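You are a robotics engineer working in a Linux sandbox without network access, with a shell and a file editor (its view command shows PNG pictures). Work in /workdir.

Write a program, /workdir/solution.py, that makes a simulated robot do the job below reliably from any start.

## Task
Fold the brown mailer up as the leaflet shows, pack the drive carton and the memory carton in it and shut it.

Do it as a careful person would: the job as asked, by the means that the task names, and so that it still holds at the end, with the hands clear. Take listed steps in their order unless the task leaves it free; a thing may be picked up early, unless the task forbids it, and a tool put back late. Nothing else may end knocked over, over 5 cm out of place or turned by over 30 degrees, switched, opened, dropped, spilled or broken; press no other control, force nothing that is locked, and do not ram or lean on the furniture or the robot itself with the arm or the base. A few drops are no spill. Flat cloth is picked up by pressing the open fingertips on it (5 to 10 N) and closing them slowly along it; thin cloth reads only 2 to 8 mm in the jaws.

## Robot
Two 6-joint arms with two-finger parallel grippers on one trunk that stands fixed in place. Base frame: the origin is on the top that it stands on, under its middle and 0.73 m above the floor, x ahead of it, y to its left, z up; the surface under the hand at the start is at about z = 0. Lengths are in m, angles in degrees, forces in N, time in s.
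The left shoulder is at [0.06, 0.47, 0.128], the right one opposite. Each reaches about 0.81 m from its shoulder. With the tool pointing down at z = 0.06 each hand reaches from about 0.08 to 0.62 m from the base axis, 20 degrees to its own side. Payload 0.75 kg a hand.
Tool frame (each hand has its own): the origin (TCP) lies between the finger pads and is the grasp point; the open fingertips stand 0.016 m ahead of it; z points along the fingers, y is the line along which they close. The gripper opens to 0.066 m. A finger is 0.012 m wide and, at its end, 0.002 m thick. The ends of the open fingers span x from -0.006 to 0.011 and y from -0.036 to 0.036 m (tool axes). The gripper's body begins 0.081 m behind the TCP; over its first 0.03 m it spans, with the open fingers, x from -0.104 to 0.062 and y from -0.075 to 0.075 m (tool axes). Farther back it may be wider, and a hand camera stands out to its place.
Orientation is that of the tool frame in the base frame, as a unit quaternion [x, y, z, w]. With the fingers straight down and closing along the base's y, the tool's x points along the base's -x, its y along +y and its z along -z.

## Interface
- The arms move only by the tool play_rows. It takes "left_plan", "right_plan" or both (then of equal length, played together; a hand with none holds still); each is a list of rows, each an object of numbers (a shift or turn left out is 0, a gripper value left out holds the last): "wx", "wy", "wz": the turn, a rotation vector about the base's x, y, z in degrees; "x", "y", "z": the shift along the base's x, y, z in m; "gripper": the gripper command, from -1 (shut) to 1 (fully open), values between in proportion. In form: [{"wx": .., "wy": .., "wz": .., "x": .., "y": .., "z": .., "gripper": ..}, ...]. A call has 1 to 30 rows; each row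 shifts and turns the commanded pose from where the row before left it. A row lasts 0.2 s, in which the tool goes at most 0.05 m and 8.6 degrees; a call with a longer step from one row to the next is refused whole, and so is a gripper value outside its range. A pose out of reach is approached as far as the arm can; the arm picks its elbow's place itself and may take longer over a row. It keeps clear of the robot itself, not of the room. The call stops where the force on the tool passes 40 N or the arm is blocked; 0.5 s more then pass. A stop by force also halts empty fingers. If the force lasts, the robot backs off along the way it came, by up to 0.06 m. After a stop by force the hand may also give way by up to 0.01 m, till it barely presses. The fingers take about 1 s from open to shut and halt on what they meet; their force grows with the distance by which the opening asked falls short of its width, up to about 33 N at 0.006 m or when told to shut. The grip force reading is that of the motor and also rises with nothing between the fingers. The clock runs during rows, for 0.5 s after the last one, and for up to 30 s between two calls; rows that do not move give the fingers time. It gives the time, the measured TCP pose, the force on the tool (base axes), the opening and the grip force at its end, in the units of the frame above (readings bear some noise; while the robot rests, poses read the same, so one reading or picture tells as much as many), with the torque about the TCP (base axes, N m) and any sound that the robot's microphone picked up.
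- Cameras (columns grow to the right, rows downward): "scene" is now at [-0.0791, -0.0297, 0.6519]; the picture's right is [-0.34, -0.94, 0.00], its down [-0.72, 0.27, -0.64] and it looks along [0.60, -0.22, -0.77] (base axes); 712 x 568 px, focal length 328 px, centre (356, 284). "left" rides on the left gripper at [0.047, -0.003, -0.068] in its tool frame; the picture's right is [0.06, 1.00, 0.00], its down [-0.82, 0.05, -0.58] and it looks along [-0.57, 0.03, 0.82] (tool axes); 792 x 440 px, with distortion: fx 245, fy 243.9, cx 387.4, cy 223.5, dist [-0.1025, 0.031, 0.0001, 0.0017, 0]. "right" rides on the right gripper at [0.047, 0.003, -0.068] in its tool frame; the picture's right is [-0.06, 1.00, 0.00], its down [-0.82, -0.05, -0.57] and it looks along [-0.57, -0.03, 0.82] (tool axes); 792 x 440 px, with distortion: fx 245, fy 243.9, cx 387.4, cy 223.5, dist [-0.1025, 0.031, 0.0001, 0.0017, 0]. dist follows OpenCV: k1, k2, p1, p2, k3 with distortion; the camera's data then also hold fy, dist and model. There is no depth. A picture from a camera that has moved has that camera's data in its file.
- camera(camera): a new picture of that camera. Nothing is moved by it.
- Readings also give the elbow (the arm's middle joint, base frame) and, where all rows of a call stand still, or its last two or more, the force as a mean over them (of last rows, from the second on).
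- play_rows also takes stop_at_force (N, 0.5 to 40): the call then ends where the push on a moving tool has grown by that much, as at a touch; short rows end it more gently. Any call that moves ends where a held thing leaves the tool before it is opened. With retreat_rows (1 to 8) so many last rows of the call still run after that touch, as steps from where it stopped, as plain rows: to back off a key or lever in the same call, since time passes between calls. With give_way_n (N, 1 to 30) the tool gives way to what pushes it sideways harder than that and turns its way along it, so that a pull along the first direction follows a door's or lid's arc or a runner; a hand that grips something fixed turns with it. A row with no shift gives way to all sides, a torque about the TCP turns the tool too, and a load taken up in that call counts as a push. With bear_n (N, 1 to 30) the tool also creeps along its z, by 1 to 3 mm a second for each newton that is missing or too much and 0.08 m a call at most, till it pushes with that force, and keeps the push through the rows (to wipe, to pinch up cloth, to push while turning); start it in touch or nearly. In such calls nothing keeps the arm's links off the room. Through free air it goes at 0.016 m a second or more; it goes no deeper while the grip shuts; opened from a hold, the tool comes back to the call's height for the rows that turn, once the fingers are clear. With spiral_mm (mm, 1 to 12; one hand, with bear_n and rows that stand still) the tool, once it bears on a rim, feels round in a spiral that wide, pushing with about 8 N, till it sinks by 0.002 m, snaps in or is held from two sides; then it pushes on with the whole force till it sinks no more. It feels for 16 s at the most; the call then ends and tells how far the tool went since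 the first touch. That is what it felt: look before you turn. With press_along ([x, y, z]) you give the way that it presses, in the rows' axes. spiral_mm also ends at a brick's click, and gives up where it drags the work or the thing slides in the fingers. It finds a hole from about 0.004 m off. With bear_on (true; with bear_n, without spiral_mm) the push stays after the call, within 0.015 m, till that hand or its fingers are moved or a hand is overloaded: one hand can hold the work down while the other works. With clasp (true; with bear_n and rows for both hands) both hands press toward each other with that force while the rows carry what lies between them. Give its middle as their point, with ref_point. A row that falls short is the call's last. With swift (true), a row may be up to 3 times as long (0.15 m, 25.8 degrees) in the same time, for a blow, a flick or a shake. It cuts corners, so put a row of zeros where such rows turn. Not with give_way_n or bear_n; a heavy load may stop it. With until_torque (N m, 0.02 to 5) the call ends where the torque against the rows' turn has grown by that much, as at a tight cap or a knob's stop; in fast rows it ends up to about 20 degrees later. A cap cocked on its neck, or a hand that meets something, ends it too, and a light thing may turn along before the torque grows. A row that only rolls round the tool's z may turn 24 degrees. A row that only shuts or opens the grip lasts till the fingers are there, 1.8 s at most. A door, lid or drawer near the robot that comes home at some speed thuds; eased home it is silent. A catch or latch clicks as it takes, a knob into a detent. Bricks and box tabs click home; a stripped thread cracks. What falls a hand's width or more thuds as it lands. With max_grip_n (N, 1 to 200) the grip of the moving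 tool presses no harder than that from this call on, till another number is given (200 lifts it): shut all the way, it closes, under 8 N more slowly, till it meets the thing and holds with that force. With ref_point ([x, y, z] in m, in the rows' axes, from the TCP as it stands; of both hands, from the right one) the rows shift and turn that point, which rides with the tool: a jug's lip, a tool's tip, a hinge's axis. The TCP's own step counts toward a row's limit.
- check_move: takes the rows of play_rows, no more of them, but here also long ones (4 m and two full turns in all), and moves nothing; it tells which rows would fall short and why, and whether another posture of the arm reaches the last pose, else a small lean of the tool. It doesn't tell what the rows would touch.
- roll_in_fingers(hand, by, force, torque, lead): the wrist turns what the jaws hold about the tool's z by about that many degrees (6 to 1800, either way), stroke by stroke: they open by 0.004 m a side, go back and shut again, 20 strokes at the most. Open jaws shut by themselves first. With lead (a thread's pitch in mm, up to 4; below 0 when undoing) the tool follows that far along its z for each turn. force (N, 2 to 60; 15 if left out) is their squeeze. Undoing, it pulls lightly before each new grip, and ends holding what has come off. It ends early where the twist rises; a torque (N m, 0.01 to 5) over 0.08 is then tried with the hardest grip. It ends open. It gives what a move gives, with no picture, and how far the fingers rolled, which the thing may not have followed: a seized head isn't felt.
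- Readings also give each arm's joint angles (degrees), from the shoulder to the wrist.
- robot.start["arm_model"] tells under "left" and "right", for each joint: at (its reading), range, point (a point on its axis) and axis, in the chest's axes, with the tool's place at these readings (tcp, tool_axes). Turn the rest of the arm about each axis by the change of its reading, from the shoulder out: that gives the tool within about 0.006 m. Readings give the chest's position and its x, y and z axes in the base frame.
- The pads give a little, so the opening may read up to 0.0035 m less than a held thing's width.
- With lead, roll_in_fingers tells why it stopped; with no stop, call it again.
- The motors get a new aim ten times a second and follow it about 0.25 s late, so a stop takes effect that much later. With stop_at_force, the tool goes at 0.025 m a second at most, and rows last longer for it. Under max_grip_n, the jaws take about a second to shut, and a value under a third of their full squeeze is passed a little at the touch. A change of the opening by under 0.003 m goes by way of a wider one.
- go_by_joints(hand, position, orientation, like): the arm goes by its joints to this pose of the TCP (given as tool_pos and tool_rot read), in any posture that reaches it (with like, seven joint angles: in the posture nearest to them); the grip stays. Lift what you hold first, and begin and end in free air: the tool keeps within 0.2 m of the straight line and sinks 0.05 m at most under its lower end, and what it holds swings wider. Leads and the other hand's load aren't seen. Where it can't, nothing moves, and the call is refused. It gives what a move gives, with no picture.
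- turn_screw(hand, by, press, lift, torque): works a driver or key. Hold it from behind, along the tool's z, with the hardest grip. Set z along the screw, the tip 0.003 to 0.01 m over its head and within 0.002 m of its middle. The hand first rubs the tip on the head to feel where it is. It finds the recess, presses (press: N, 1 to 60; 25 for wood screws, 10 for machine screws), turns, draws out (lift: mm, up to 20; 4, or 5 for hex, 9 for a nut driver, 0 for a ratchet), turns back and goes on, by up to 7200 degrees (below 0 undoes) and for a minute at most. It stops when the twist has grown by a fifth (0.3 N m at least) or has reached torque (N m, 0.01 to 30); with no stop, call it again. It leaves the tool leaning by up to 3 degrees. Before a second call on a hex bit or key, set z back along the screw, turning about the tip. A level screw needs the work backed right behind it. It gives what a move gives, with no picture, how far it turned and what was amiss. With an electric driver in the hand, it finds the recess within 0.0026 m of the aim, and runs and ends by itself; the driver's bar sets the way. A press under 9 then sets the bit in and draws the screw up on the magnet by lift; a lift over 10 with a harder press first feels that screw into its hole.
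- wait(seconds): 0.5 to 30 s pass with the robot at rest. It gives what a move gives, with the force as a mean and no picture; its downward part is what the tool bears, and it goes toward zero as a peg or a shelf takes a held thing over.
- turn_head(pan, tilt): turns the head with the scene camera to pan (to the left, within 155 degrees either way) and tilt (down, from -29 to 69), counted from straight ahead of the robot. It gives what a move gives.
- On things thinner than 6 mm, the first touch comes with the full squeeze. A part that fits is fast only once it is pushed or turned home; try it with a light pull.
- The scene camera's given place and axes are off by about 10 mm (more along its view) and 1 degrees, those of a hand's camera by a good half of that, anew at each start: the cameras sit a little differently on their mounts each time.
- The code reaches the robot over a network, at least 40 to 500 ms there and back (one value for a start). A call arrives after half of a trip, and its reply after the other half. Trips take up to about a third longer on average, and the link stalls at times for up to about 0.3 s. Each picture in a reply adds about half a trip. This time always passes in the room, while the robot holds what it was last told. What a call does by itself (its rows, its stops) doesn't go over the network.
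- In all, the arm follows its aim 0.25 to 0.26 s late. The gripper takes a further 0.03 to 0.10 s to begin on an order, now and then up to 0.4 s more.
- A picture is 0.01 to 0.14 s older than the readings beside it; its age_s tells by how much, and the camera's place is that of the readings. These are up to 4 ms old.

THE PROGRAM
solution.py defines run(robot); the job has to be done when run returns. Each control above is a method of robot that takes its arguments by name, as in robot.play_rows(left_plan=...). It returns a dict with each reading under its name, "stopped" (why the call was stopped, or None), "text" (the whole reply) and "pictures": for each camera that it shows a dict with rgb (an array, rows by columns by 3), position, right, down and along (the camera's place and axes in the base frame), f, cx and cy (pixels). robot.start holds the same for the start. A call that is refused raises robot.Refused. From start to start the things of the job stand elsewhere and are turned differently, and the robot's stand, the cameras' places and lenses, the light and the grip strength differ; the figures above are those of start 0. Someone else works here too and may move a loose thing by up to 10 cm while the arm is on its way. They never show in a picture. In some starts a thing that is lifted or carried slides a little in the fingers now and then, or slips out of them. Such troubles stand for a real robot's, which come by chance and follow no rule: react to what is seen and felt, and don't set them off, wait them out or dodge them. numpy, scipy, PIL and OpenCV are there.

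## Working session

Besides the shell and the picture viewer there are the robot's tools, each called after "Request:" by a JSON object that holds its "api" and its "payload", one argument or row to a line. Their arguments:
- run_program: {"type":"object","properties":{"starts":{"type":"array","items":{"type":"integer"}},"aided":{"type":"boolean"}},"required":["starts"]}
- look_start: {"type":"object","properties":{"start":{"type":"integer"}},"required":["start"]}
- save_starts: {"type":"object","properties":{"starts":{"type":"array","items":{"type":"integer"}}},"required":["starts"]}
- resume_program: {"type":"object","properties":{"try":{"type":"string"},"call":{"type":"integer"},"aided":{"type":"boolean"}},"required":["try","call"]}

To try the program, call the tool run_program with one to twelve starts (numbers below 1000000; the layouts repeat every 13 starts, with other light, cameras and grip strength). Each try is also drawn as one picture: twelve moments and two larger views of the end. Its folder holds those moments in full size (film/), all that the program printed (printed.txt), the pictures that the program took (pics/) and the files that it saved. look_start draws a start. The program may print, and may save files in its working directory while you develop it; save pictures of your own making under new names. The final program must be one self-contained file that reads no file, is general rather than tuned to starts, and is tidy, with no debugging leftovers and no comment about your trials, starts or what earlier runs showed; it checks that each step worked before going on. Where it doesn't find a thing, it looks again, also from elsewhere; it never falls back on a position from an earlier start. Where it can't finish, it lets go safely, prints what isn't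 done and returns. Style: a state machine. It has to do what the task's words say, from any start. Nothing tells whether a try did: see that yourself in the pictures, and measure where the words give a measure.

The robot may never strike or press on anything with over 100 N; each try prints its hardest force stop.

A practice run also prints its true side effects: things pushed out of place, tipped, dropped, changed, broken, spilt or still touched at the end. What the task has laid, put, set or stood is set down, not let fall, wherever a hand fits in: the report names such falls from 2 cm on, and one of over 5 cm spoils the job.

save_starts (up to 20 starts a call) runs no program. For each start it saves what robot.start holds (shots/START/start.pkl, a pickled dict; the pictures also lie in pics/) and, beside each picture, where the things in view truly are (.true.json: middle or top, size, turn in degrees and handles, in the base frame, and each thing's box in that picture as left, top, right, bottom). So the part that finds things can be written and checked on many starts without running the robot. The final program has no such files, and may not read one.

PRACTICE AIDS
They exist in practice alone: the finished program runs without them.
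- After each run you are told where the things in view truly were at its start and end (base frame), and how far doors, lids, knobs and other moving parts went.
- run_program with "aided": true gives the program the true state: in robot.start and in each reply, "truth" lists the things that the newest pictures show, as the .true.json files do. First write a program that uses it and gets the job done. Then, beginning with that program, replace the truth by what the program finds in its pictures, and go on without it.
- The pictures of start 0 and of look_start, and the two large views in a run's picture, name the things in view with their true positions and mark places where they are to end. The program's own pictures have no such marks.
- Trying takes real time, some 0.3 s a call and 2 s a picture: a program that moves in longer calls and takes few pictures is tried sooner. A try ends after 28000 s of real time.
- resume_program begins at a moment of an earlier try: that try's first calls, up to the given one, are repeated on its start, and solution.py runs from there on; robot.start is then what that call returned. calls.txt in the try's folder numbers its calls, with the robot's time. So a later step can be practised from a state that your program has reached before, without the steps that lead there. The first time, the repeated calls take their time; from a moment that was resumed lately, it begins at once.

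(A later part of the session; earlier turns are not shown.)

Request:
{"api": "run_program", "payload": {
  "starts": [2,3,5,7,9,10,11,12],
  "aided": true
}}

```text
start 2: the program ran to its end; ended at 185 s after 81 calls; force stops 2, the hardest at 42 N; side effects: none; picture: runs/085_start2/film.png
truly, at the start (base frame, m): brown mailer middle [0.324, 0.054, 0.002], turned 74.0 degrees; drive carton middle [0.316, -0.419, 0.013], turned 103.0 degrees; brown mailer inside top [0.32, 0.056, 0.003], turned 74.0 degrees; memory carton middle [0.218, -0.441, 0.013], turned 103.0 degrees; brown mailer left outer wall middle [0.288, -0.071, 0.002], turned to -0.0 degrees (shut 90.0, open 0.0); brown mailer back wall middle [0.236, 0.079, 0.002], turned to -0.0 degrees (shut 90.0, open 0.0); brown mailer left back ear middle [0.205, -0.038, 0.002], turned to 0.0 degrees (shut 90.0, open 0.0); brown mailer left wall top middle [0.279, -0.104, 0.002], turned to 0.0 degrees (shut 90.0, open 0.0); brown mailer front wall middle [0.41, 0.03, 0.002], turned to 0.0 degrees (shut 90.0, open 0.0); brown mailer left front ear middle [0.376, -0.086, 0.002], turned to -0.0 degrees (shut 90.0, open 0.0); brown mailer left inner wall middle [0.269, -0.137, 0.002], turned to 0.0 degrees (shut 90.0, open 0.0); brown mailer lid middle [0.151, 0.104, 0.002], turned to -0.0 degrees (shut 90.0, open 0.0); brown mailer left lid wing middle [0.12, -0.002, 0.002], turned to 0.0 degrees (shut 90.0, open 0.0); brown mailer right outer wall middle [0.359, 0.18, 0.002], turned to -0.0 degrees (shut 90.0, open 0.0); brown mailer right back ear middle [0.271, 0.195, 0.002], turned to 0.0 degrees (shut 90.0, open 0.0); brown mailer right front ear middle [0.443, 0.147, 0.002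], turned to -0.0 degrees (shut 90.0, open 0.0)
truly, at the end (base frame, m): brown mailer middle [0.241, 0.044, 0.002], turned 94.0 degrees; drive carton middle [0.316, -0.419, 0.013], turned 103.0 degrees; brown mailer inside top [0.238, 0.044, 0.003], turned 94.0 degrees; memory carton middle [0.218, -0.441, 0.013], turned 103.0 degrees; brown mailer right front ear middle [0.321, 0.167, 0.017], turned to 34.7 degrees (shut 90.0, open 0.0); brown mailer front wall middle [0.331, 0.051, 0.002], turned to 1.2 degrees (shut 90.0, open 0.0); brown mailer back wall middle [0.151, 0.038, 0.002], turned to 0.0 degrees (shut 90.0, open 0.0); brown mailer left outer wall middle [0.251, -0.085, 0.002], turned to 0.1 degrees (shut 90.0, open 0.0); brown mailer right outer wall middle [0.232, 0.174, 0.002], turned to 0.2 degrees (shut 90.0, open 0.0); brown mailer right wall top middle [0.229, 0.209, 0.002], turned to -0.0 degrees (shut 90.0, open 0.0); brown mailer right inner wall middle [0.226, 0.243, 0.002], turned to -0.0 degrees (shut 90.0, open 0.0); brown mailer left front ear middle [0.34, -0.07, 0.002], turned to 0.0 degrees (shut 90.0, open 0.0); brown mailer left back ear middle [0.162, -0.083, 0.002], turned to 0.1 degrees (shut 90.0, open 0.0); brown mailer left wall top middle [0.254, -0.12, 0.002], turned to -0.2 degrees (shut 90.0, open 0.0); brown mailer right back ear middle [0.143, 0.159, 0.002], turned to 0.3 degrees (shut 90.0, open 0.0); brown mailer left inner wall middle [0.257, -0.154, 0.002], turned to 0.0 degrees (shut 90.0, open 0.0)
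truly, parts that move: brown mailer left outer wall turns from 90 (shut) to 0 (open) degrees: -0 at the start, -0 to 0.6 on the way, 0.1 at the end; brown mailer back wall turns from 90 (shut) to 0 (open) degrees: -0 at the start, -0 to -0 on the way, 0 at the end; brown mailer left back ear turns from 90 (shut) to 0 (open) degrees: 0 at the start, 0 to 0.1 on the way, 0.1 at the end; brown mailer left wall top turns from 90 (shut) to 0 (open) degrees: 0 at the start, -0.2 to 0 on the way, -0.2 at the end; brown mailer front wall turns from 90 (shut) to 0 (open) degrees: 0 at the start, 0 to 8.4 on the way, 1.2 at the end; brown mailer left front ear turns from 90 (shut) to 0 (open) degrees: -0 at the start, -0 to 0.1 on the way, 0 at the end; brown mailer left inner wall turns from 90 (shut) to 0 (open) degrees: 0 at the start, 0 to 0 on the way, 0 at the end; brown mailer lid turns from 90 (shut) to 0 (open) degrees: -0 at the start, -0.1 to -0 on the way, -0 at the end
raise_front: a hand does not get where it should: stopped in row 1 (left hand): the force on the tool passed its limit at 42 N

start 3: the program ran to its end; ended at 438 s after 180 calls; force stops 0; side effects: mailer left side is still touched; mailer left inner is still touched; picture: runs/085_start3/film.png
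truly, at the start (base frame, m): brown mailer middle [0.349, 0.031, 0.002], turned 109.0 degrees; drive carton middle [0.272, -0.437, 0.013], turned 27.0 degrees; brown mailer inside top [0.345, 0.029, 0.003], turned 109.0 degrees; memory carton middle [0.228, -0.347, 0.013], turned 27.0 degrees; order tray middle [0.25, -0.392, 0.006], turned 27.0 degrees; brown mailer right inner wall middle [0.285, 0.219, 0.002], turned to 0.0 degrees (shut 90.0, open 0.0); brown mailer left inner wall middle [0.412, -0.158, 0.002], turned to 0.0 degrees (shut 90.0, open 0.0); brown mailer right front ear middle [0.395, 0.174, 0.002], turned to -0.0 degrees (shut 90.0, open 0.0); brown mailer right wall top middle [0.296, 0.187, 0.002], turned to 0.0 degrees (shut 90.0, open 0.0); brown mailer left wall top middle [0.402, -0.126, 0.002], turned to 0.0 degrees (shut 90.0, open 0.0); brown mailer left back ear middle [0.303, -0.113, 0.002], turned to 0.0 degrees (shut 90.0, open 0.0); brown mailer left outer wall middle [0.39, -0.092, 0.002], turned to -0.0 degrees (shut 90.0, open 0.0); brown mailer left lid wing middle [0.213, -0.131, 0.002], turned to 0.0 degrees (shut 90.0, open 0.0); brown mailer right outer wall middle [0.307, 0.154, 0.002], turned to -0.0 degrees (shut 90.0, open 0.0); brown mailer left front ear middle [0.472, -0.056, 0.002], turned to -0.0 degrees (shut 90.0, open 0.0); brown mailer right back ear middle [0.226, 0.117, 0.002], turned to 0.0 degrees (shut 90.0, open 0.0)
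truly, at the end (base frame, m): brown mailer middle [0.321, 0.003, 0.004], turned 89.0 degrees; drive carton middle [0.272, -0.437, 0.013], turned 27.0 degrees; brown mailer inside top [0.317, 0.004, 0.006], turned 89.0 degrees; memory carton middle [0.228, -0.347, 0.013], turned 27.0 degrees; brown mailer left outer wall middle [0.318, -0.094, 0.037], turned to 90.2 degrees (shut 90.0, open 0.0); brown mailer left inner wall middle [0.318, -0.088, 0.04], turned to 115.9 degrees (shut 90.0, open 0.0); brown mailer left back ear middle [0.285, -0.09, 0.036], turned to 89.8 degrees (shut 90.0, open 0.0); brown mailer left front ear middle [0.355, -0.092, 0.04], turned to 89.8 degrees (shut 90.0, open 0.0); brown mailer left wall top middle [0.318, -0.09, 0.07], turned to 63.9 degrees (shut 90.0, open 0.0); brown mailer right inner wall middle [0.325, 0.203, 0.003], turned to 0.0 degrees (shut 90.0, open 0.0); brown mailer right wall top middle [0.324, 0.168, 0.003], turned to 0.1 degrees (shut 90.0, open 0.0); brown mailer back wall middle [0.261, 0.005, 0.035], turned to 89.0 degrees (shut 90.0, open 0.0); brown mailer front wall middle [0.383, 0.003, 0.036], turned to 82.2 degrees (shut 90.0, open 0.0); brown mailer right outer wall middle [0.323, 0.133, 0.003], turned to 1.0 degrees (shut 90.0, open 0.0); brown mailer left lid wing middle [0.255, -0.104, 0.126], turned to -0.6 degrees (shut 90.0, open 0.0); brown mailer right lid wing middle [0.26, 0.117, 0.122], turned to 0.5 degrees (shut 90.0, open 0.0)
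truly, parts that move: brown mailer right inner wall turns from 90 (shut) to 0 (open) degrees: 0 at the start, 0 to 0 on the way, 0 at the end; brown mailer left inner wall turns from 90 (shut) to 0 (open) degrees: 0 at the start, -0.1 to 115.9 on the way, 115.9 at the end; brown mailer right front ear turns from 90 (shut) to 0 (open) degrees: -0 at the start, -0.1 to 151.3 on the way, 76.4 at the end; brown mailer right wall top turns from 90 (shut) to 0 (open) degrees: 0 at the start, 0 to 0.1 on the way, 0.1 at the end; brown mailer left wall top turns from 90 (shut) to 0 (open) degrees: 0 at the start, -0.2 to 74.8 on the way, 63.9 at the end; brown mailer left back ear turns from 90 (shut) to 0 (open) degrees: 0 at the start, 0 to 150.1 on the way, 89.8 at the end; brown mailer left outer wall turns from 90 (shut) to 0 (open) degrees: -0 at the start, -0.4 to 90.4 on the way, 90.2 at the end; brown mailer left lid wing turns from 90 (shut) to 0 (open) degrees: 0 at the start, -0.6 to 1.3 on the way, -0.6 at the end
fold_ears: the ears on the left do not stay folded

start 5: the program ran to its end; ended at 435 s after 182 calls; force stops 2, the hardest at 40 N; side effects: mailer right inner is still touched; mailer left side is still touched; mailer left inner is still touched; picture: runs/085_start5/film.png
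truly, at the start (base frame, m): brown mailer middle [0.293, 0.042, 0.002], turned 109.0 degrees; drive carton middle [0.312, -0.38, 0.013], turned 166.0 degrees; brown mailer inside top [0.289, 0.041, 0.003], turned 109.0 degrees; memory carton middle [0.288, -0.477, 0.013], turned 166.0 degrees; brown mailer back wall middle [0.207, 0.013, 0.002], turned to -0.0 degrees (shut 90.0, open 0.0); brown mailer left outer wall middle [0.334, -0.081, 0.002], turned to -0.0 degrees (shut 90.0, open 0.0); brown mailer left back ear middle [0.247, -0.101, 0.002], turned to 0.0 degrees (shut 90.0, open 0.0); brown mailer front wall middle [0.378, 0.071, 0.002], turned to 0.0 degrees (shut 90.0, open 0.0); brown mailer left wall top middle [0.345, -0.114, 0.002], turned to 0.0 degrees (shut 90.0, open 0.0); brown mailer left front ear middle [0.416, -0.044, 0.002], turned to -0.0 degrees (shut 90.0, open 0.0); order tray middle [0.3, -0.429, 0.006], turned 166.0 degrees; brown mailer lid middle [0.122, -0.015, 0.002], turned to -0.0 degrees (shut 90.0, open 0.0); brown mailer left inner wall middle [0.356, -0.146, 0.002], turned to 0.0 degrees (shut 90.0, open 0.0); brown mailer right outer wall middle [0.251, 0.166, 0.002], turned to -0.0 degrees (shut 90.0, open 0.0); brown mailer right back ear middle [0.169, 0.129, 0.002], turned to 0.0 degrees (shut 90.0, open 0.0); brown mailer left lid wing middle [0.157, -0.12, 0.002], turned to 0.0 degrees (shut 90.0, open 0.0)
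truly, at the end (base frame, m): brown mailer middle [0.303, 0.038, 0.069], turned 93.0 degrees; drive carton middle [0.312, -0.38, 0.013], turned 166.0 degrees; brown mailer inside top [0.301, 0.038, 0.065], turned 93.0 degrees; memory carton middle [0.288, -0.477, 0.013], turned 166.0 degrees; brown mailer left outer wall middle [0.276, -0.062, 0.066], turned to 89.7 degrees (shut 90.0, open 0.0); brown mailer left inner wall middle [0.275, -0.055, 0.066], turned to 98.5 degrees (shut 90.0, open 0.0); brown mailer right wall top middle [0.235, 0.13, 0.075], turned to 80.2 degrees (shut 90.0, open 0.0); brown mailer right front ear middle [0.267, 0.13, 0.11], turned to 89.5 degrees (shut 90.0, open 0.0); brown mailer left back ear middle [0.277, -0.057, 0.034], turned to 89.5 degrees (shut 90.0, open 0.0); brown mailer right outer wall middle [0.266, 0.135, 0.074], turned to 89.6 degrees (shut 90.0, open 0.0); brown mailer right inner wall middle [0.265, 0.128, 0.074], turned to 99.1 degrees (shut 90.0, open 0.0); brown mailer left wall top middle [0.245, -0.06, 0.067], turned to 81.9 degrees (shut 90.0, open 0.0); brown mailer left front ear middle [0.276, -0.06, 0.102], turned to 89.5 degrees (shut 90.0, open 0.0); brown mailer right back ear middle [0.267, 0.133, 0.042], turned to 89.5 degrees (shut 90.0, open 0.0); brown mailer right lid wing middle [0.175, 0.144, 0.019], turned to 0.3 degrees (shut 90.0, open 0.0); brown mailer back wall middle [0.27, 0.039, 0.011], turned to 90.3 degrees (shut 90.0, open 0.0)
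truly, parts that move: brown mailer back wall turns from 90 (shut) to 0 (open) degrees: -0 at the start, -0.1 to 127.7 on the way, 90.3 at the end; brown mailer left outer wall turns from 90 (shut) to 0 (open) degrees: -0 at the start, -0.3 to 90.5 on the way, 89.7 at the end; brown mailer left back ear turns from 90 (shut) to 0 (open) degrees: 0 at the start, 0 to 150.7 on the way, 89.5 at the end; brown mailer front wall turns from 90 (shut) to 0 (open) degrees: 0 at the start, 0 to 93.4 on the way, 83.7 at the end; brown mailer left wall top turns from 90 (shut) to 0 (open) degrees: 0 at the start, 0 to 99.2 on the way, 81.9 at the end; brown mailer left front ear turns from 90 (shut) to 0 (open) degrees: -0 at the start, -1.2 to 167 on the way, 89.5 at the end; brown mailer lid turns from 90 (shut) to 0 (open) degrees: -0 at the start, -0 to 10.8 on the way, 0.3 at the end; brown mailer left inner wall turns from 90 (shut) to 0 (open) degrees: 0 at the start, 0 to 110.3 on the way, 98.5 at the end
set_down: a hand does not get where it should: stopped in row 4 (left hand): the force on the tool passed its limit at 40 N

start 7: the program ran to its end; ended at 484 s after 196 calls; force stops 0; side effects: mailer left side is still touched; mailer left inner is still touched; mailer right inner is still touched; picture: runs/085_start7/film.png
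truly, at the start (base frame, m): brown mailer middle [0.337, 0.013, 0.002], turned 102.0 degrees; drive carton middle [0.237, -0.361, 0.013], turned -138.0 degrees; brown mailer inside top [0.333, 0.012, 0.003], turned 102.0 degrees; memory carton middle [0.305, -0.435, 0.013], turned -138.0 degrees; order tray middle [0.271, -0.398, 0.006], turned -138.0 degrees; brown mailer left inner wall middle [0.377, -0.182, 0.002], turned to 0.0 degrees (shut 90.0, open 0.0); brown mailer left wall top middle [0.37, -0.149, 0.002], turned to 0.0 degrees (shut 90.0, open 0.0); brown mailer left outer wall middle [0.363, -0.114, 0.002], turned to -0.0 degrees (shut 90.0, open 0.0); brown mailer left back ear middle [0.274, -0.124, 0.002], turned to 0.0 degrees (shut 90.0, open 0.0); brown mailer right inner wall middle [0.297, 0.208, 0.002], turned to 0.0 degrees (shut 90.0, open 0.0); brown mailer left front ear middle [0.448, -0.088, 0.002], turned to -0.0 degrees (shut 90.0, open 0.0); brown mailer right wall top middle [0.304, 0.174, 0.002], turned to 0.0 degrees (shut 90.0, open 0.0); brown mailer left lid wing middle [0.182, -0.131, 0.002], turned to 0.0 degrees (shut 90.0, open 0.0); brown mailer right front ear middle [0.4, 0.15, 0.002], turned to -0.0 degrees (shut 90.0, open 0.0); brown mailer right outer wall middle [0.311, 0.14, 0.002], turned to -0.0 degrees (shut 90.0, open 0.0)
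truly, at the end (base frame, m): brown mailer middle [0.346, -0.008, 0.061], turned 89.0 degrees; drive carton middle [0.237, -0.361, 0.013], turned -138.0 degrees; brown mailer inside top [0.344, -0.008, 0.057], turned 89.0 degrees; memory carton middle [0.305, -0.435, 0.013], turned -138.0 degrees; brown mailer left outer wall middle [0.313, -0.106, 0.061], turned to 89.7 degrees (shut 90.0, open 0.0); brown mailer left inner wall middle [0.312, -0.1, 0.061], turned to 98.6 degrees (shut 90.0, open 0.0); brown mailer left front ear middle [0.313, -0.103, 0.098], turned to 89.5 degrees (shut 90.0, open 0.0); brown mailer left back ear middle [0.313, -0.103, 0.028], turned to 89.5 degrees (shut 90.0, open 0.0); brown mailer left wall top middle [0.281, -0.102, 0.062], turned to 81.8 degrees (shut 90.0, open 0.0); brown mailer right inner wall middle [0.312, 0.169, 0.062], turned to 2.3 degrees (shut 90.0, open 0.0); brown mailer right front ear middle [0.316, 0.1, 0.101], turned to 60.4 degrees (shut 90.0, open 0.0); brown mailer right wall top middle [0.343, 0.155, 0.061], turned to 62.9 degrees (shut 90.0, open 0.0); brown mailer right outer wall middle [0.347, 0.122, 0.061], turned to 1.3 degrees (shut 90.0, open 0.0); brown mailer front wall middle [0.317, -0.008, 0.124], turned to 83.5 degrees (shut 90.0, open 0.0); brown mailer back wall middle [0.312, -0.008, 0.002], turned to 89.0 degrees (shut 90.0, open 0.0); brown mailer left lid wing middle [0.222, -0.117, 0.004], turned to 0.7 degrees (shut 90.0, open 0.0)
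truly, parts that move: brown mailer left inner wall turns from 90 (shut) to 0 (open) degrees: 0 at the start, -0.1 to 111.1 on the way, 98.6 at the end; brown mailer left wall top turns from 90 (shut) to 0 (open) degrees: 0 at the start, -0.2 to 99 on the way, 81.8 at the end; brown mailer left outer wall turns from 90 (shut) to 0 (open) degrees: -0 at the start, -0.1 to 90.4 on the way, 89.7 at the end; brown mailer left back ear turns from 90 (shut) to 0 (open) degrees: 0 at the start, -1.3 to 146.3 on the way, 89.5 at the end; brown mailer right inner wall turns from 90 (shut) to 0 (open) degrees: 0 at the start, 0 to 8.4 on the way, 2.3 at the end; brown mailer left front ear turns from 90 (shut) to 0 (open) degrees: -0 at the start, -0.6 to 165.1 on the way, 89.5 at the end; brown mailer right wall top turns from 90 (shut) to 0 (open) degrees: 0 at the start, 0 to 109.6 on the way, 62.9 at the end; brown mailer left lid wing turns from 90 (shut) to 0 (open) degrees: 0 at the start, 0 to 1.3 on the way, 0.7 at the end
raise_side: the left side wall does not stay up

start 9: the program ran to its end; ended at 525 s after 191 calls; force stops 2, the hardest at 40 N; side effects: mailer right inner is still touched; mailer left side is still touched; mailer left inner is still touched; picture: runs/085_start9/film.png
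truly, at the start (base frame, m): brown mailer middle [0.237, 0.065, 0.002], turned 115.0 degrees; drive carton middle [0.278, -0.294, 0.013], turned 156.0 degrees; brown mailer inside top [0.233, 0.064, 0.003], turned 115.0 degrees; memory carton middle [0.237, -0.386, 0.013], turned 156.0 degrees; brown mailer left outer wall middle [0.291, -0.053, 0.002], turned to -0.0 degrees (shut 90.0, open 0.0); brown mailer left wall top middle [0.305, -0.085, 0.002], turned to 0.0 degrees (shut 90.0, open 0.0); brown mailer left front ear middle [0.368, -0.008, 0.002], turned to -0.0 degrees (shut 90.0, open 0.0); brown mailer left inner wall middle [0.32, -0.116, 0.002], turned to 0.0 degrees (shut 90.0, open 0.0); brown mailer left back ear middle [0.206, -0.082, 0.002], turned to 0.0 degrees (shut 90.0, open 0.0); brown mailer front wall middle [0.319, 0.103, 0.002], turned to 0.0 degrees (shut 90.0, open 0.0); brown mailer back wall middle [0.154, 0.028, 0.002], turned to -0.0 degrees (shut 90.0, open 0.0); order tray middle [0.257, -0.34, 0.006], turned 156.0 degrees; brown mailer left lid wing middle [0.119, -0.11, 0.002], turned to 0.0 degrees (shut 90.0, open 0.0); brown mailer lid middle [0.073, -0.01, 0.002], turned to -0.0 degrees (shut 90.0, open 0.0); brown mailer right outer wall middle [0.182, 0.183, 0.002], turned to -0.0 degrees (shut 90.0, open 0.0); brown mailer right front ear middle [0.267, 0.213, 0.002], turned to -0.0 degrees (shut 90.0, open 0.0)
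truly, at the end (base frame, m): brown mailer middle [0.313, 0.029, 0.071], turned 96.0 degrees; drive carton middle [0.278, -0.294, 0.013], turned 156.0 degrees; brown mailer inside top [0.312, 0.029, 0.067], turned 96.0 degrees; memory carton middle [0.237, -0.386, 0.013], turned 156.0 degrees; brown mailer left outer wall middle [0.292, -0.072, 0.065], turned to 89.7 degrees (shut 90.0, open 0.0); brown mailer left inner wall middle [0.29, -0.066, 0.066], turned to 98.8 degrees (shut 90.0, open 0.0); brown mailer right wall top middle [0.24, 0.117, 0.077], turned to 73.1 degrees (shut 90.0, open 0.0); brown mailer right outer wall middle [0.272, 0.124, 0.077], turned to 89.8 degrees (shut 90.0, open 0.0); brown mailer right inner wall middle [0.27, 0.116, 0.077], turned to 106.0 degrees (shut 90.0, open 0.0); brown mailer right front ear middle [0.272, 0.118, 0.113], turned to 89.5 degrees (shut 90.0, open 0.0); brown mailer left back ear middle [0.293, -0.067, 0.033], turned to 89.5 degrees (shut 90.0, open 0.0); brown mailer left front ear middle [0.291, -0.071, 0.101], turned to 89.5 degrees (shut 90.0, open 0.0); brown mailer left wall top middle [0.26, -0.072, 0.066], turned to 81.6 degrees (shut 90.0, open 0.0); brown mailer right back ear middle [0.273, 0.122, 0.044], turned to 89.6 degrees (shut 90.0, open 0.0); brown mailer right lid wing middle [0.181, 0.13, 0.02], turned to 0.4 degrees (shut 90.0, open 0.0); brown mailer back wall middle [0.281, 0.029, 0.012], turned to 90.3 degrees (shut 90.0, open 0.0)
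truly, parts that move: brown mailer left outer wall turns from 90 (shut) to 0 (open) degrees: -0 at the start, -0.6 to 90.5 on the way, 89.7 at the end; brown mailer left wall top turns from 90 (shut) to 0 (open) degrees: 0 at the start, -0.1 to 99.1 on the way, 81.6 at the end; brown mailer left front ear turns from 90 (shut) to 0 (open) degrees: -0 at the start, -10.3 to 165.8 on the way, 89.5 at the end; brown mailer left inner wall turns from 90 (shut) to 0 (open) degrees: 0 at the start, -0.1 to 105.9 on the way, 98.8 at the end; brown mailer left back ear turns from 90 (shut) to 0 (open) degrees: 0 at the start, 0 to 154.6 on the way, 89.5 at the end; brown mailer front wall turns from 90 (shut) to 0 (open) degrees: 0 at the start, 0 to 92.3 on the way, 83.9 at the end; brown mailer back wall turns from 90 (shut) to 0 (open) degrees: -0 at the start, -0 to 130 on the way, 90.3 at the end; brown mailer left lid wing turns from 90 (shut) to 0 (open) degrees: 0 at the start, 0 to 1.1 on the way, 1.1 at the end
set_down: a hand does not get where it should: stopped in row 5 (left hand): the force on the tool passed its limit at 40 N

start 10: the program ran to its end; ended at 282 s after 121 calls; force stops 2, the hardest at 40 N; side effects: mailer front is still touched; mailer left roll is still touched; picture: runs/085_start10/film.png
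truly, at the start (base frame, m): brown mailer middle [0.331, 0.054, 0.002], turned 88.0 degrees; drive carton middle [0.14, -0.302, 0.013], turned -94.0 degrees; brown mailer inside top [0.327, 0.054, 0.003], turned 88.0 degrees; memory carton middle [0.24, -0.309, 0.013], turned -94.0 degrees; brown mailer front wall middle [0.422, 0.05, 0.002], turned to -0.0 degrees (shut 90.0, open 0.0); brown mailer back wall middle [0.241, 0.058, 0.002], turned to -0.0 degrees (shut 90.0, open 0.0); brown mailer right outer wall middle [0.337, 0.184, 0.002], turned to -0.0 degrees (shut 90.0, open 0.0); brown mailer left outer wall middle [0.326, -0.076, 0.002], turned to -0.0 degrees (shut 90.0, open 0.0); brown mailer right front ear middle [0.426, 0.171, 0.002], turned to -0.0 degrees (shut 90.0, open 0.0); brown mailer left front ear middle [0.415, -0.071, 0.002], turned to -0.0 degrees (shut 90.0, open 0.0); brown mailer right back ear middle [0.248, 0.179, 0.002], turned to 0.0 degrees (shut 90.0, open 0.0); brown mailer left back ear middle [0.237, -0.063, 0.002], turned to 0.0 degrees (shut 90.0, open 0.0); brown mailer right wall top middle [0.339, 0.219, 0.002], turned to 0.0 degrees (shut 90.0, open 0.0); brown mailer left wall top middle [0.324, -0.111, 0.002], turned to 0.0 degrees (shut 90.0, open 0.0); brown mailer lid middle [0.152, 0.062, 0.002], turned to -0.0 degrees (shut 90.0, open 0.0); brown mailer left inner wall middle [0.323, -0.145, 0.002], turned to 0.0 degrees (shut 90.0, open 0.0)
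truly, at the end (base frame, m): brown mailer middle [0.328, 0.065, 0.061], turned 84.0 degrees; drive carton middle [0.14, -0.302, 0.013], turned -94.0 degrees; memory carton middle [0.24, -0.309, 0.013], turned -94.0 degrees; brown mailer left wall top middle [0.252, -0.024, 0.06], turned to 11.7 degrees (shut 90.0, open 0.0); brown mailer left outer wall middle [0.287, -0.029, 0.06], turned to 90.8 degrees (shut 90.0, open 0.0); brown mailer front wall middle [0.297, 0.069, 0.12], turned to 88.5 degrees (shut 90.0, open 0.0); brown mailer left inner wall middle [0.22, -0.012, 0.06], turned to 1.3 degrees (shut 90.0, open 0.0); brown mailer left back ear middle [0.289, -0.02, 0.027], turned to 103.9 degrees (shut 90.0, open 0.0); brown mailer left front ear middle [0.288, -0.019, 0.095], turned to 104.8 degrees (shut 90.0, open 0.0); brown mailer right front ear middle [0.31, 0.182, 0.102], turned to 43.3 degrees (shut 90.0, open 0.0); brown mailer left lid wing middle [0.197, -0.032, 0.002], turned to 0.6 degrees (shut 90.0, open 0.0); brown mailer right outer wall middle [0.341, 0.195, 0.06], turned to 1.2 degrees (shut 90.0, open 0.0); brown mailer back wall middle [0.297, 0.069, 0.002], turned to 90.2 degrees (shut 90.0, open 0.0); brown mailer right wall top middle [0.344, 0.229, 0.06], turned to -0.0 degrees (shut 90.0, open 0.0); brown mailer right back ear middle [0.311, 0.189, 0.002], turned to 0.3 degrees (shut 90.0, open 0.0); brown mailer lid middle [0.209, 0.078, 0.002], turned to 0.0 degrees (shut 90.0, open 0.0)
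truly, parts that move: brown mailer front wall turns from 90 (shut) to 0 (open) degrees: -0 at the start, -0 to 91.8 on the way, 88.5 at the end; brown mailer back wall turns from 90 (shut) to 0 (open) degrees: -0 at the start, -0.1 to 128.1 on the way, 90.2 at the end; brown mailer right outer wall turns from 90 (shut) to 0 (open) degrees: -0 at the start, -0.5 to 1.2 on the way, 1.2 at the end; brown mailer left outer wall turns from 90 (shut) to 0 (open) degrees: -0 at the start, -0.2 to 90.8 on the way, 90.8 at the end; brown mailer right front ear turns from 90 (shut) to 0 (open) degrees: -0 at the start, -0 to 79.7 on the way, 43.3 at the end; brown mailer left front ear turns from 90 (shut) to 0 (open) degrees: -0 at the start, -0 to 166.6 on the way, 104.8 at the end; brown mailer right back ear turns from 90 (shut) to 0 (open) degrees: 0 at the start, 0 to 0.3 on the way, 0.3 at the end; brown mailer left back ear turns from 90 (shut) to 0 (open) degrees: 0 at the start, 0 to 154.3 on the way, 103.9 at the end
roll_inner: a hand does not get where it should: stopped in row 4 (right hand): the force on the tool passed its limit at 40 N

start 11: the program ran to its end; ended at 130 s after 47 calls; force stops 2, the hardest at 40 N; side effects: mailer is still touched; picture: runs/085_start11/film.png
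truly, at the start (base frame, m): brown mailer middle [0.255, 0.075, 0.002], turned 70.0 degrees; drive carton middle [0.23, -0.284, 0.013], turned -150.0 degrees; brown mailer inside top [0.251, 0.076, 0.003], turned 70.0 degrees; memory carton middle [0.28, -0.371, 0.013], turned -150.0 degrees; brown mailer front wall middle [0.34, 0.044, 0.002], turned to 0.0 degrees (shut 90.0, open 0.0); brown mailer right front ear middle [0.381, 0.158, 0.002], turned to -0.0 degrees (shut 90.0, open 0.0); brown mailer left front ear middle [0.297, -0.07, 0.002], turned to -0.0 degrees (shut 90.0, open 0.0); brown mailer right outer wall middle [0.3, 0.197, 0.002], turned to -0.0 degrees (shut 90.0, open 0.0); brown mailer left outer wall middle [0.21, -0.047, 0.002], turned to -0.0 degrees (shut 90.0, open 0.0); brown mailer right wall top middle [0.312, 0.23, 0.002], turned to 0.0 degrees (shut 90.0, open 0.0); brown mailer back wall middle [0.17, 0.106, 0.002], turned to -0.0 degrees (shut 90.0, open 0.0); brown mailer left wall top middle [0.198, -0.08, 0.002], turned to 0.0 degrees (shut 90.0, open 0.0); brown mailer right inner wall middle [0.324, 0.262, 0.002], turned to 0.0 degrees (shut 90.0, open 0.0); brown mailer right back ear middle [0.213, 0.22, 0.002], turned to 0.0 degrees (shut 90.0, open 0.0); order tray middle [0.255, -0.328, 0.006], turned -150.0 degrees; brown mailer left back ear middle [0.129, -0.008, 0.002], turned to 0.0 degrees (shut 90.0, open 0.0)
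truly, at the end (base frame, m): brown mailer middle [0.241, 0.058, 0.002], turned 96.0 degrees; drive carton middle [0.23, -0.284, 0.013], turned -150.0 degrees; brown mailer inside top [0.237, 0.057, 0.003], turned 96.0 degrees; memory carton middle [0.28, -0.371, 0.013], turned -150.0 degrees; brown mailer right outer wall middle [0.227, 0.187, 0.002], turned to 0.1 degrees (shut 90.0, open 0.0); brown mailer left outer wall middle [0.255, -0.071, 0.002], turned to 0.0 degrees (shut 90.0, open 0.0); brown mailer right wall top middle [0.224, 0.222, 0.002], turned to -0.0 degrees (shut 90.0, open 0.0); brown mailer left wall top middle [0.259, -0.106, 0.002], turned to 0.0 degrees (shut 90.0, open 0.0); brown mailer right front ear middle [0.317, 0.188, 0.002], turned to 0.1 degrees (shut 90.0, open 0.0); brown mailer left back ear middle [0.166, -0.072, 0.002], turned to 0.1 degrees (shut 90.0, open 0.0); brown mailer right back ear middle [0.14, 0.169, 0.002], turned to 0.1 degrees (shut 90.0, open 0.0); brown mailer left front ear middle [0.343, -0.053, 0.002], turned to 0.1 degrees (shut 90.0, open 0.0); brown mailer right inner wall middle [0.22, 0.256, 0.002], turned to 0.0 degrees (shut 90.0, open 0.0); brown mailer left inner wall middle [0.263, -0.14, 0.002], turned to 0.0 degrees (shut 90.0, open 0.0); brown mailer back wall middle [0.151, 0.048, 0.002], turned to 0.0 degrees (shut 90.0, open 0.0); brown mailer front wall middle [0.331, 0.067, 0.002], turned to 0.2 degrees (shut 90.0, open 0.0)
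truly, parts that move: brown mailer front wall turns from 90 (shut) to 0 (open) degrees: 0 at the start, 0 to 0.2 on the way, 0.2 at the end; brown mailer right front ear turns from 90 (shut) to 0 (open) degrees: -0 at the start, -0 to 0.1 on the way, 0.1 at the end; brown mailer left front ear turns from 90 (shut) to 0 (open) degrees: -0 at the start, -0 to 0.1 on the way, 0.1 at the end; brown mailer right outer wall turns from 90 (shut) to 0 (open) degrees: -0 at the start, -0 to 0.1 on the way, 0.1 at the end; brown mailer left outer wall turns from 90 (shut) to 0 (open) degrees: -0 at the start, -0 to -0 on the way, 0 at the end; brown mailer right wall top turns from 90 (shut) to 0 (open) degrees: 0 at the start, 0 to 0 on the way, -0 at the end; brown mailer back wall turns from 90 (shut) to 0 (open) degrees: -0 at the start, -0 to -0 on the way, 0 at the end; brown mailer left wall top turns from 90 (shut) to 0 (open) degrees: 0 at the start, 0 to 0 on the way, 0 at the end
align: a hand does not get where it should: stopped in row 2 (left hand): the force on the tool passed its limit at 40 N

start 12: the program ran to its end; ended at 639 s after 322 calls; force stops 1, the hardest at 40 N; side effects: none; picture: runs/085_start12/film.png
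truly, at the start (base frame, m): brown mailer middle [0.215, 0.014, 0.002], turned 103.0 degrees; drive carton middle [0.262, -0.32, 0.013], turned 93.0 degrees; brown mailer inside top [0.211, 0.013, 0.003], turned 103.0 degrees; memory carton middle [0.162, -0.324, 0.013], turned 93.0 degrees; brown mailer front wall middle [0.303, 0.035, 0.002], turned to 0.0 degrees (shut 90.0, open 0.0); brown mailer left front ear middle [0.33, -0.083, 0.002], turned to -0.0 degrees (shut 90.0, open 0.0); brown mailer left outer wall middle [0.245, -0.112, 0.002], turned to -0.0 degrees (shut 90.0, open 0.0); brown mailer left wall top middle [0.253, -0.146, 0.002], turned to 0.0 degrees (shut 90.0, open 0.0); brown mailer back wall middle [0.127, -0.006, 0.002], turned to -0.0 degrees (shut 90.0, open 0.0); brown mailer right front ear middle [0.274, 0.153, 0.002], turned to -0.0 degrees (shut 90.0, open 0.0); brown mailer left inner wall middle [0.261, -0.179, 0.002], turned to 0.0 degrees (shut 90.0, open 0.0); brown mailer left back ear middle [0.156, -0.124, 0.002], turned to 0.0 degrees (shut 90.0, open 0.0); brown mailer right outer wall middle [0.186, 0.141, 0.002], turned to -0.0 degrees (shut 90.0, open 0.0); brown mailer right wall top middle [0.178, 0.175, 0.002], turned to 0.0 degrees (shut 90.0, open 0.0); brown mailer right back ear middle [0.101, 0.112, 0.002], turned to 0.0 degrees (shut 90.0, open 0.0); brown mailer lid middle [0.04, -0.027, 0.002], turned to -0.0 degrees (shut 90.0, open 0.0)
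truly, at the end (base frame, m): brown mailer middle [0.238, 0.008, 0.002], turned 79.0 degrees; drive carton middle [0.242, 0.041, 0.012], turned -10.0 degrees; order tray middle [0.212, -0.322, 0.006], turned 93.0 degrees; brown mailer right wall top middle [0.256, 0.101, 0.065], turned to 79.4 degrees (shut 90.0, open 0.0); brown mailer right outer wall middle [0.257, 0.104, 0.033], turned to 89.6 degrees (shut 90.0, open 0.0); brown mailer right back ear middle [0.221, 0.108, 0.034], turned to 89.5 degrees (shut 90.0, open 0.0); brown mailer left wall top middle [0.22, -0.086, 0.065], turned to 79.2 degrees (shut 90.0, open 0.0); brown mailer right inner wall middle [0.256, 0.097, 0.035], turned to 99.8 degrees (shut 90.0, open 0.0); brown mailer right lid wing middle [0.246, 0.095, 0.038], turned to 89.0 degrees (shut 90.0, open 0.0); brown mailer right front ear middle [0.292, 0.094, 0.035], turned to 89.6 degrees (shut 90.0, open 0.0); brown mailer left front ear middle [0.256, -0.093, 0.035], turned to 89.5 degrees (shut 90.0, open 0.0); brown mailer left outer wall middle [0.219, -0.089, 0.033], turned to 89.6 degrees (shut 90.0, open 0.0); brown mailer left inner wall middle [0.221, -0.082, 0.035], turned to 100.0 degrees (shut 90.0, open 0.0); brown mailer left lid wing middle [0.213, -0.076, 0.038], turned to 89.0 degrees (shut 90.0, open 0.0); brown mailer left back ear middle [0.184, -0.079, 0.034], turned to 89.5 degrees (shut 90.0, open 0.0); brown mailer lid middle [0.23, 0.009, 0.062], turned to 98.8 degrees (shut 90.0, open 0.0)
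truly, parts that move: brown mailer front wall turns from 90 (shut) to 0 (open) degrees: 0 at the start, 0 to 92.8 on the way, 83.3 at the end; brown mailer left front ear turns from 90 (shut) to 0 (open) degrees: -0 at the start, -1.4 to 165.8 on the way, 89.5 at the end; brown mailer left outer wall turns from 90 (shut) to 0 (open) degrees: -0 at the start, -0.2 to 90.5 on the way, 89.6 at the end; brown mailer left wall top turns from 90 (shut) to 0 (open) degrees: 0 at the start, -0.1 to 91.7 on the way, 79.2 at the end; brown mailer back wall turns from 90 (shut) to 0 (open) degrees: -0 at the start, -0.1 to 105.2 on the way, 83.5 at the end; brown mailer right front ear turns from 90 (shut) to 0 (open) degrees: -0 at the start, -0 to 153.4 on the way, 89.6 at the end; brown mailer left inner wall turns from 90 (shut) to 0 (open) degrees: 0 at the start, 0 to 111.7 on the way, 100 at the end; brown mailer left back ear turns from 90 (shut) to 0 (open) degrees: 0 at the start, -2.7 to 147.5 on the way, 89.5 at the end
flap 100.62940091095652
```

```bash
cd /workdir && ls && ls runs | tail -30 && wc -l src/*.py && cat dev/lg.sh && cat dev/x.sh
```

```text
__pycache__
dev
log.txt
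pics
runs
shots
solution.py
src
start0
070_start8
071_start8
072_start8
073_start8
074_start8
075_start1
075_start8
076_start1
076_start8
077_start8
078_start1
079_start8
080_start8
081_start8
082_start8
083_start8
084_start0
084_start1
084_start2
084_start4
084_start6
084_start8
085_start10
085_start11
085_start12
085_start2
085_start3
085_start5
085_start7
085_start9
   106 src/blank.py
   247 src/core.py
    96 src/dev.py
   577 src/job.py
   349 src/see.py
   185 src/stage.py
   155 src/stage_old.py
  1715 total
#!/bin/bash
# lg.sh [regex] [run prefix]
r=${2:-$(ls /workdir/runs | tail -1 | cut -c1-3)}
for d in /workdir/runs/${r}*; do echo "#### $(basename $d)"; grep -E "${1:-.}" $d/log.txt | sed -E 's/  */ /g; s/\[ /[/g'; grep -A22 Traceback $d/printed.txt | tail -8; done
#!/bin/bash
# x.sh "args of go()"
cd /workdir; cat src/core.py src/blank.py src/see.py src/job.py src/dev.py > solution.py; printf '\n\ndef run(robot):\n    go(robot, %s)\n' "$1" >> solution.py; python3 -m py_compile solution.py
```

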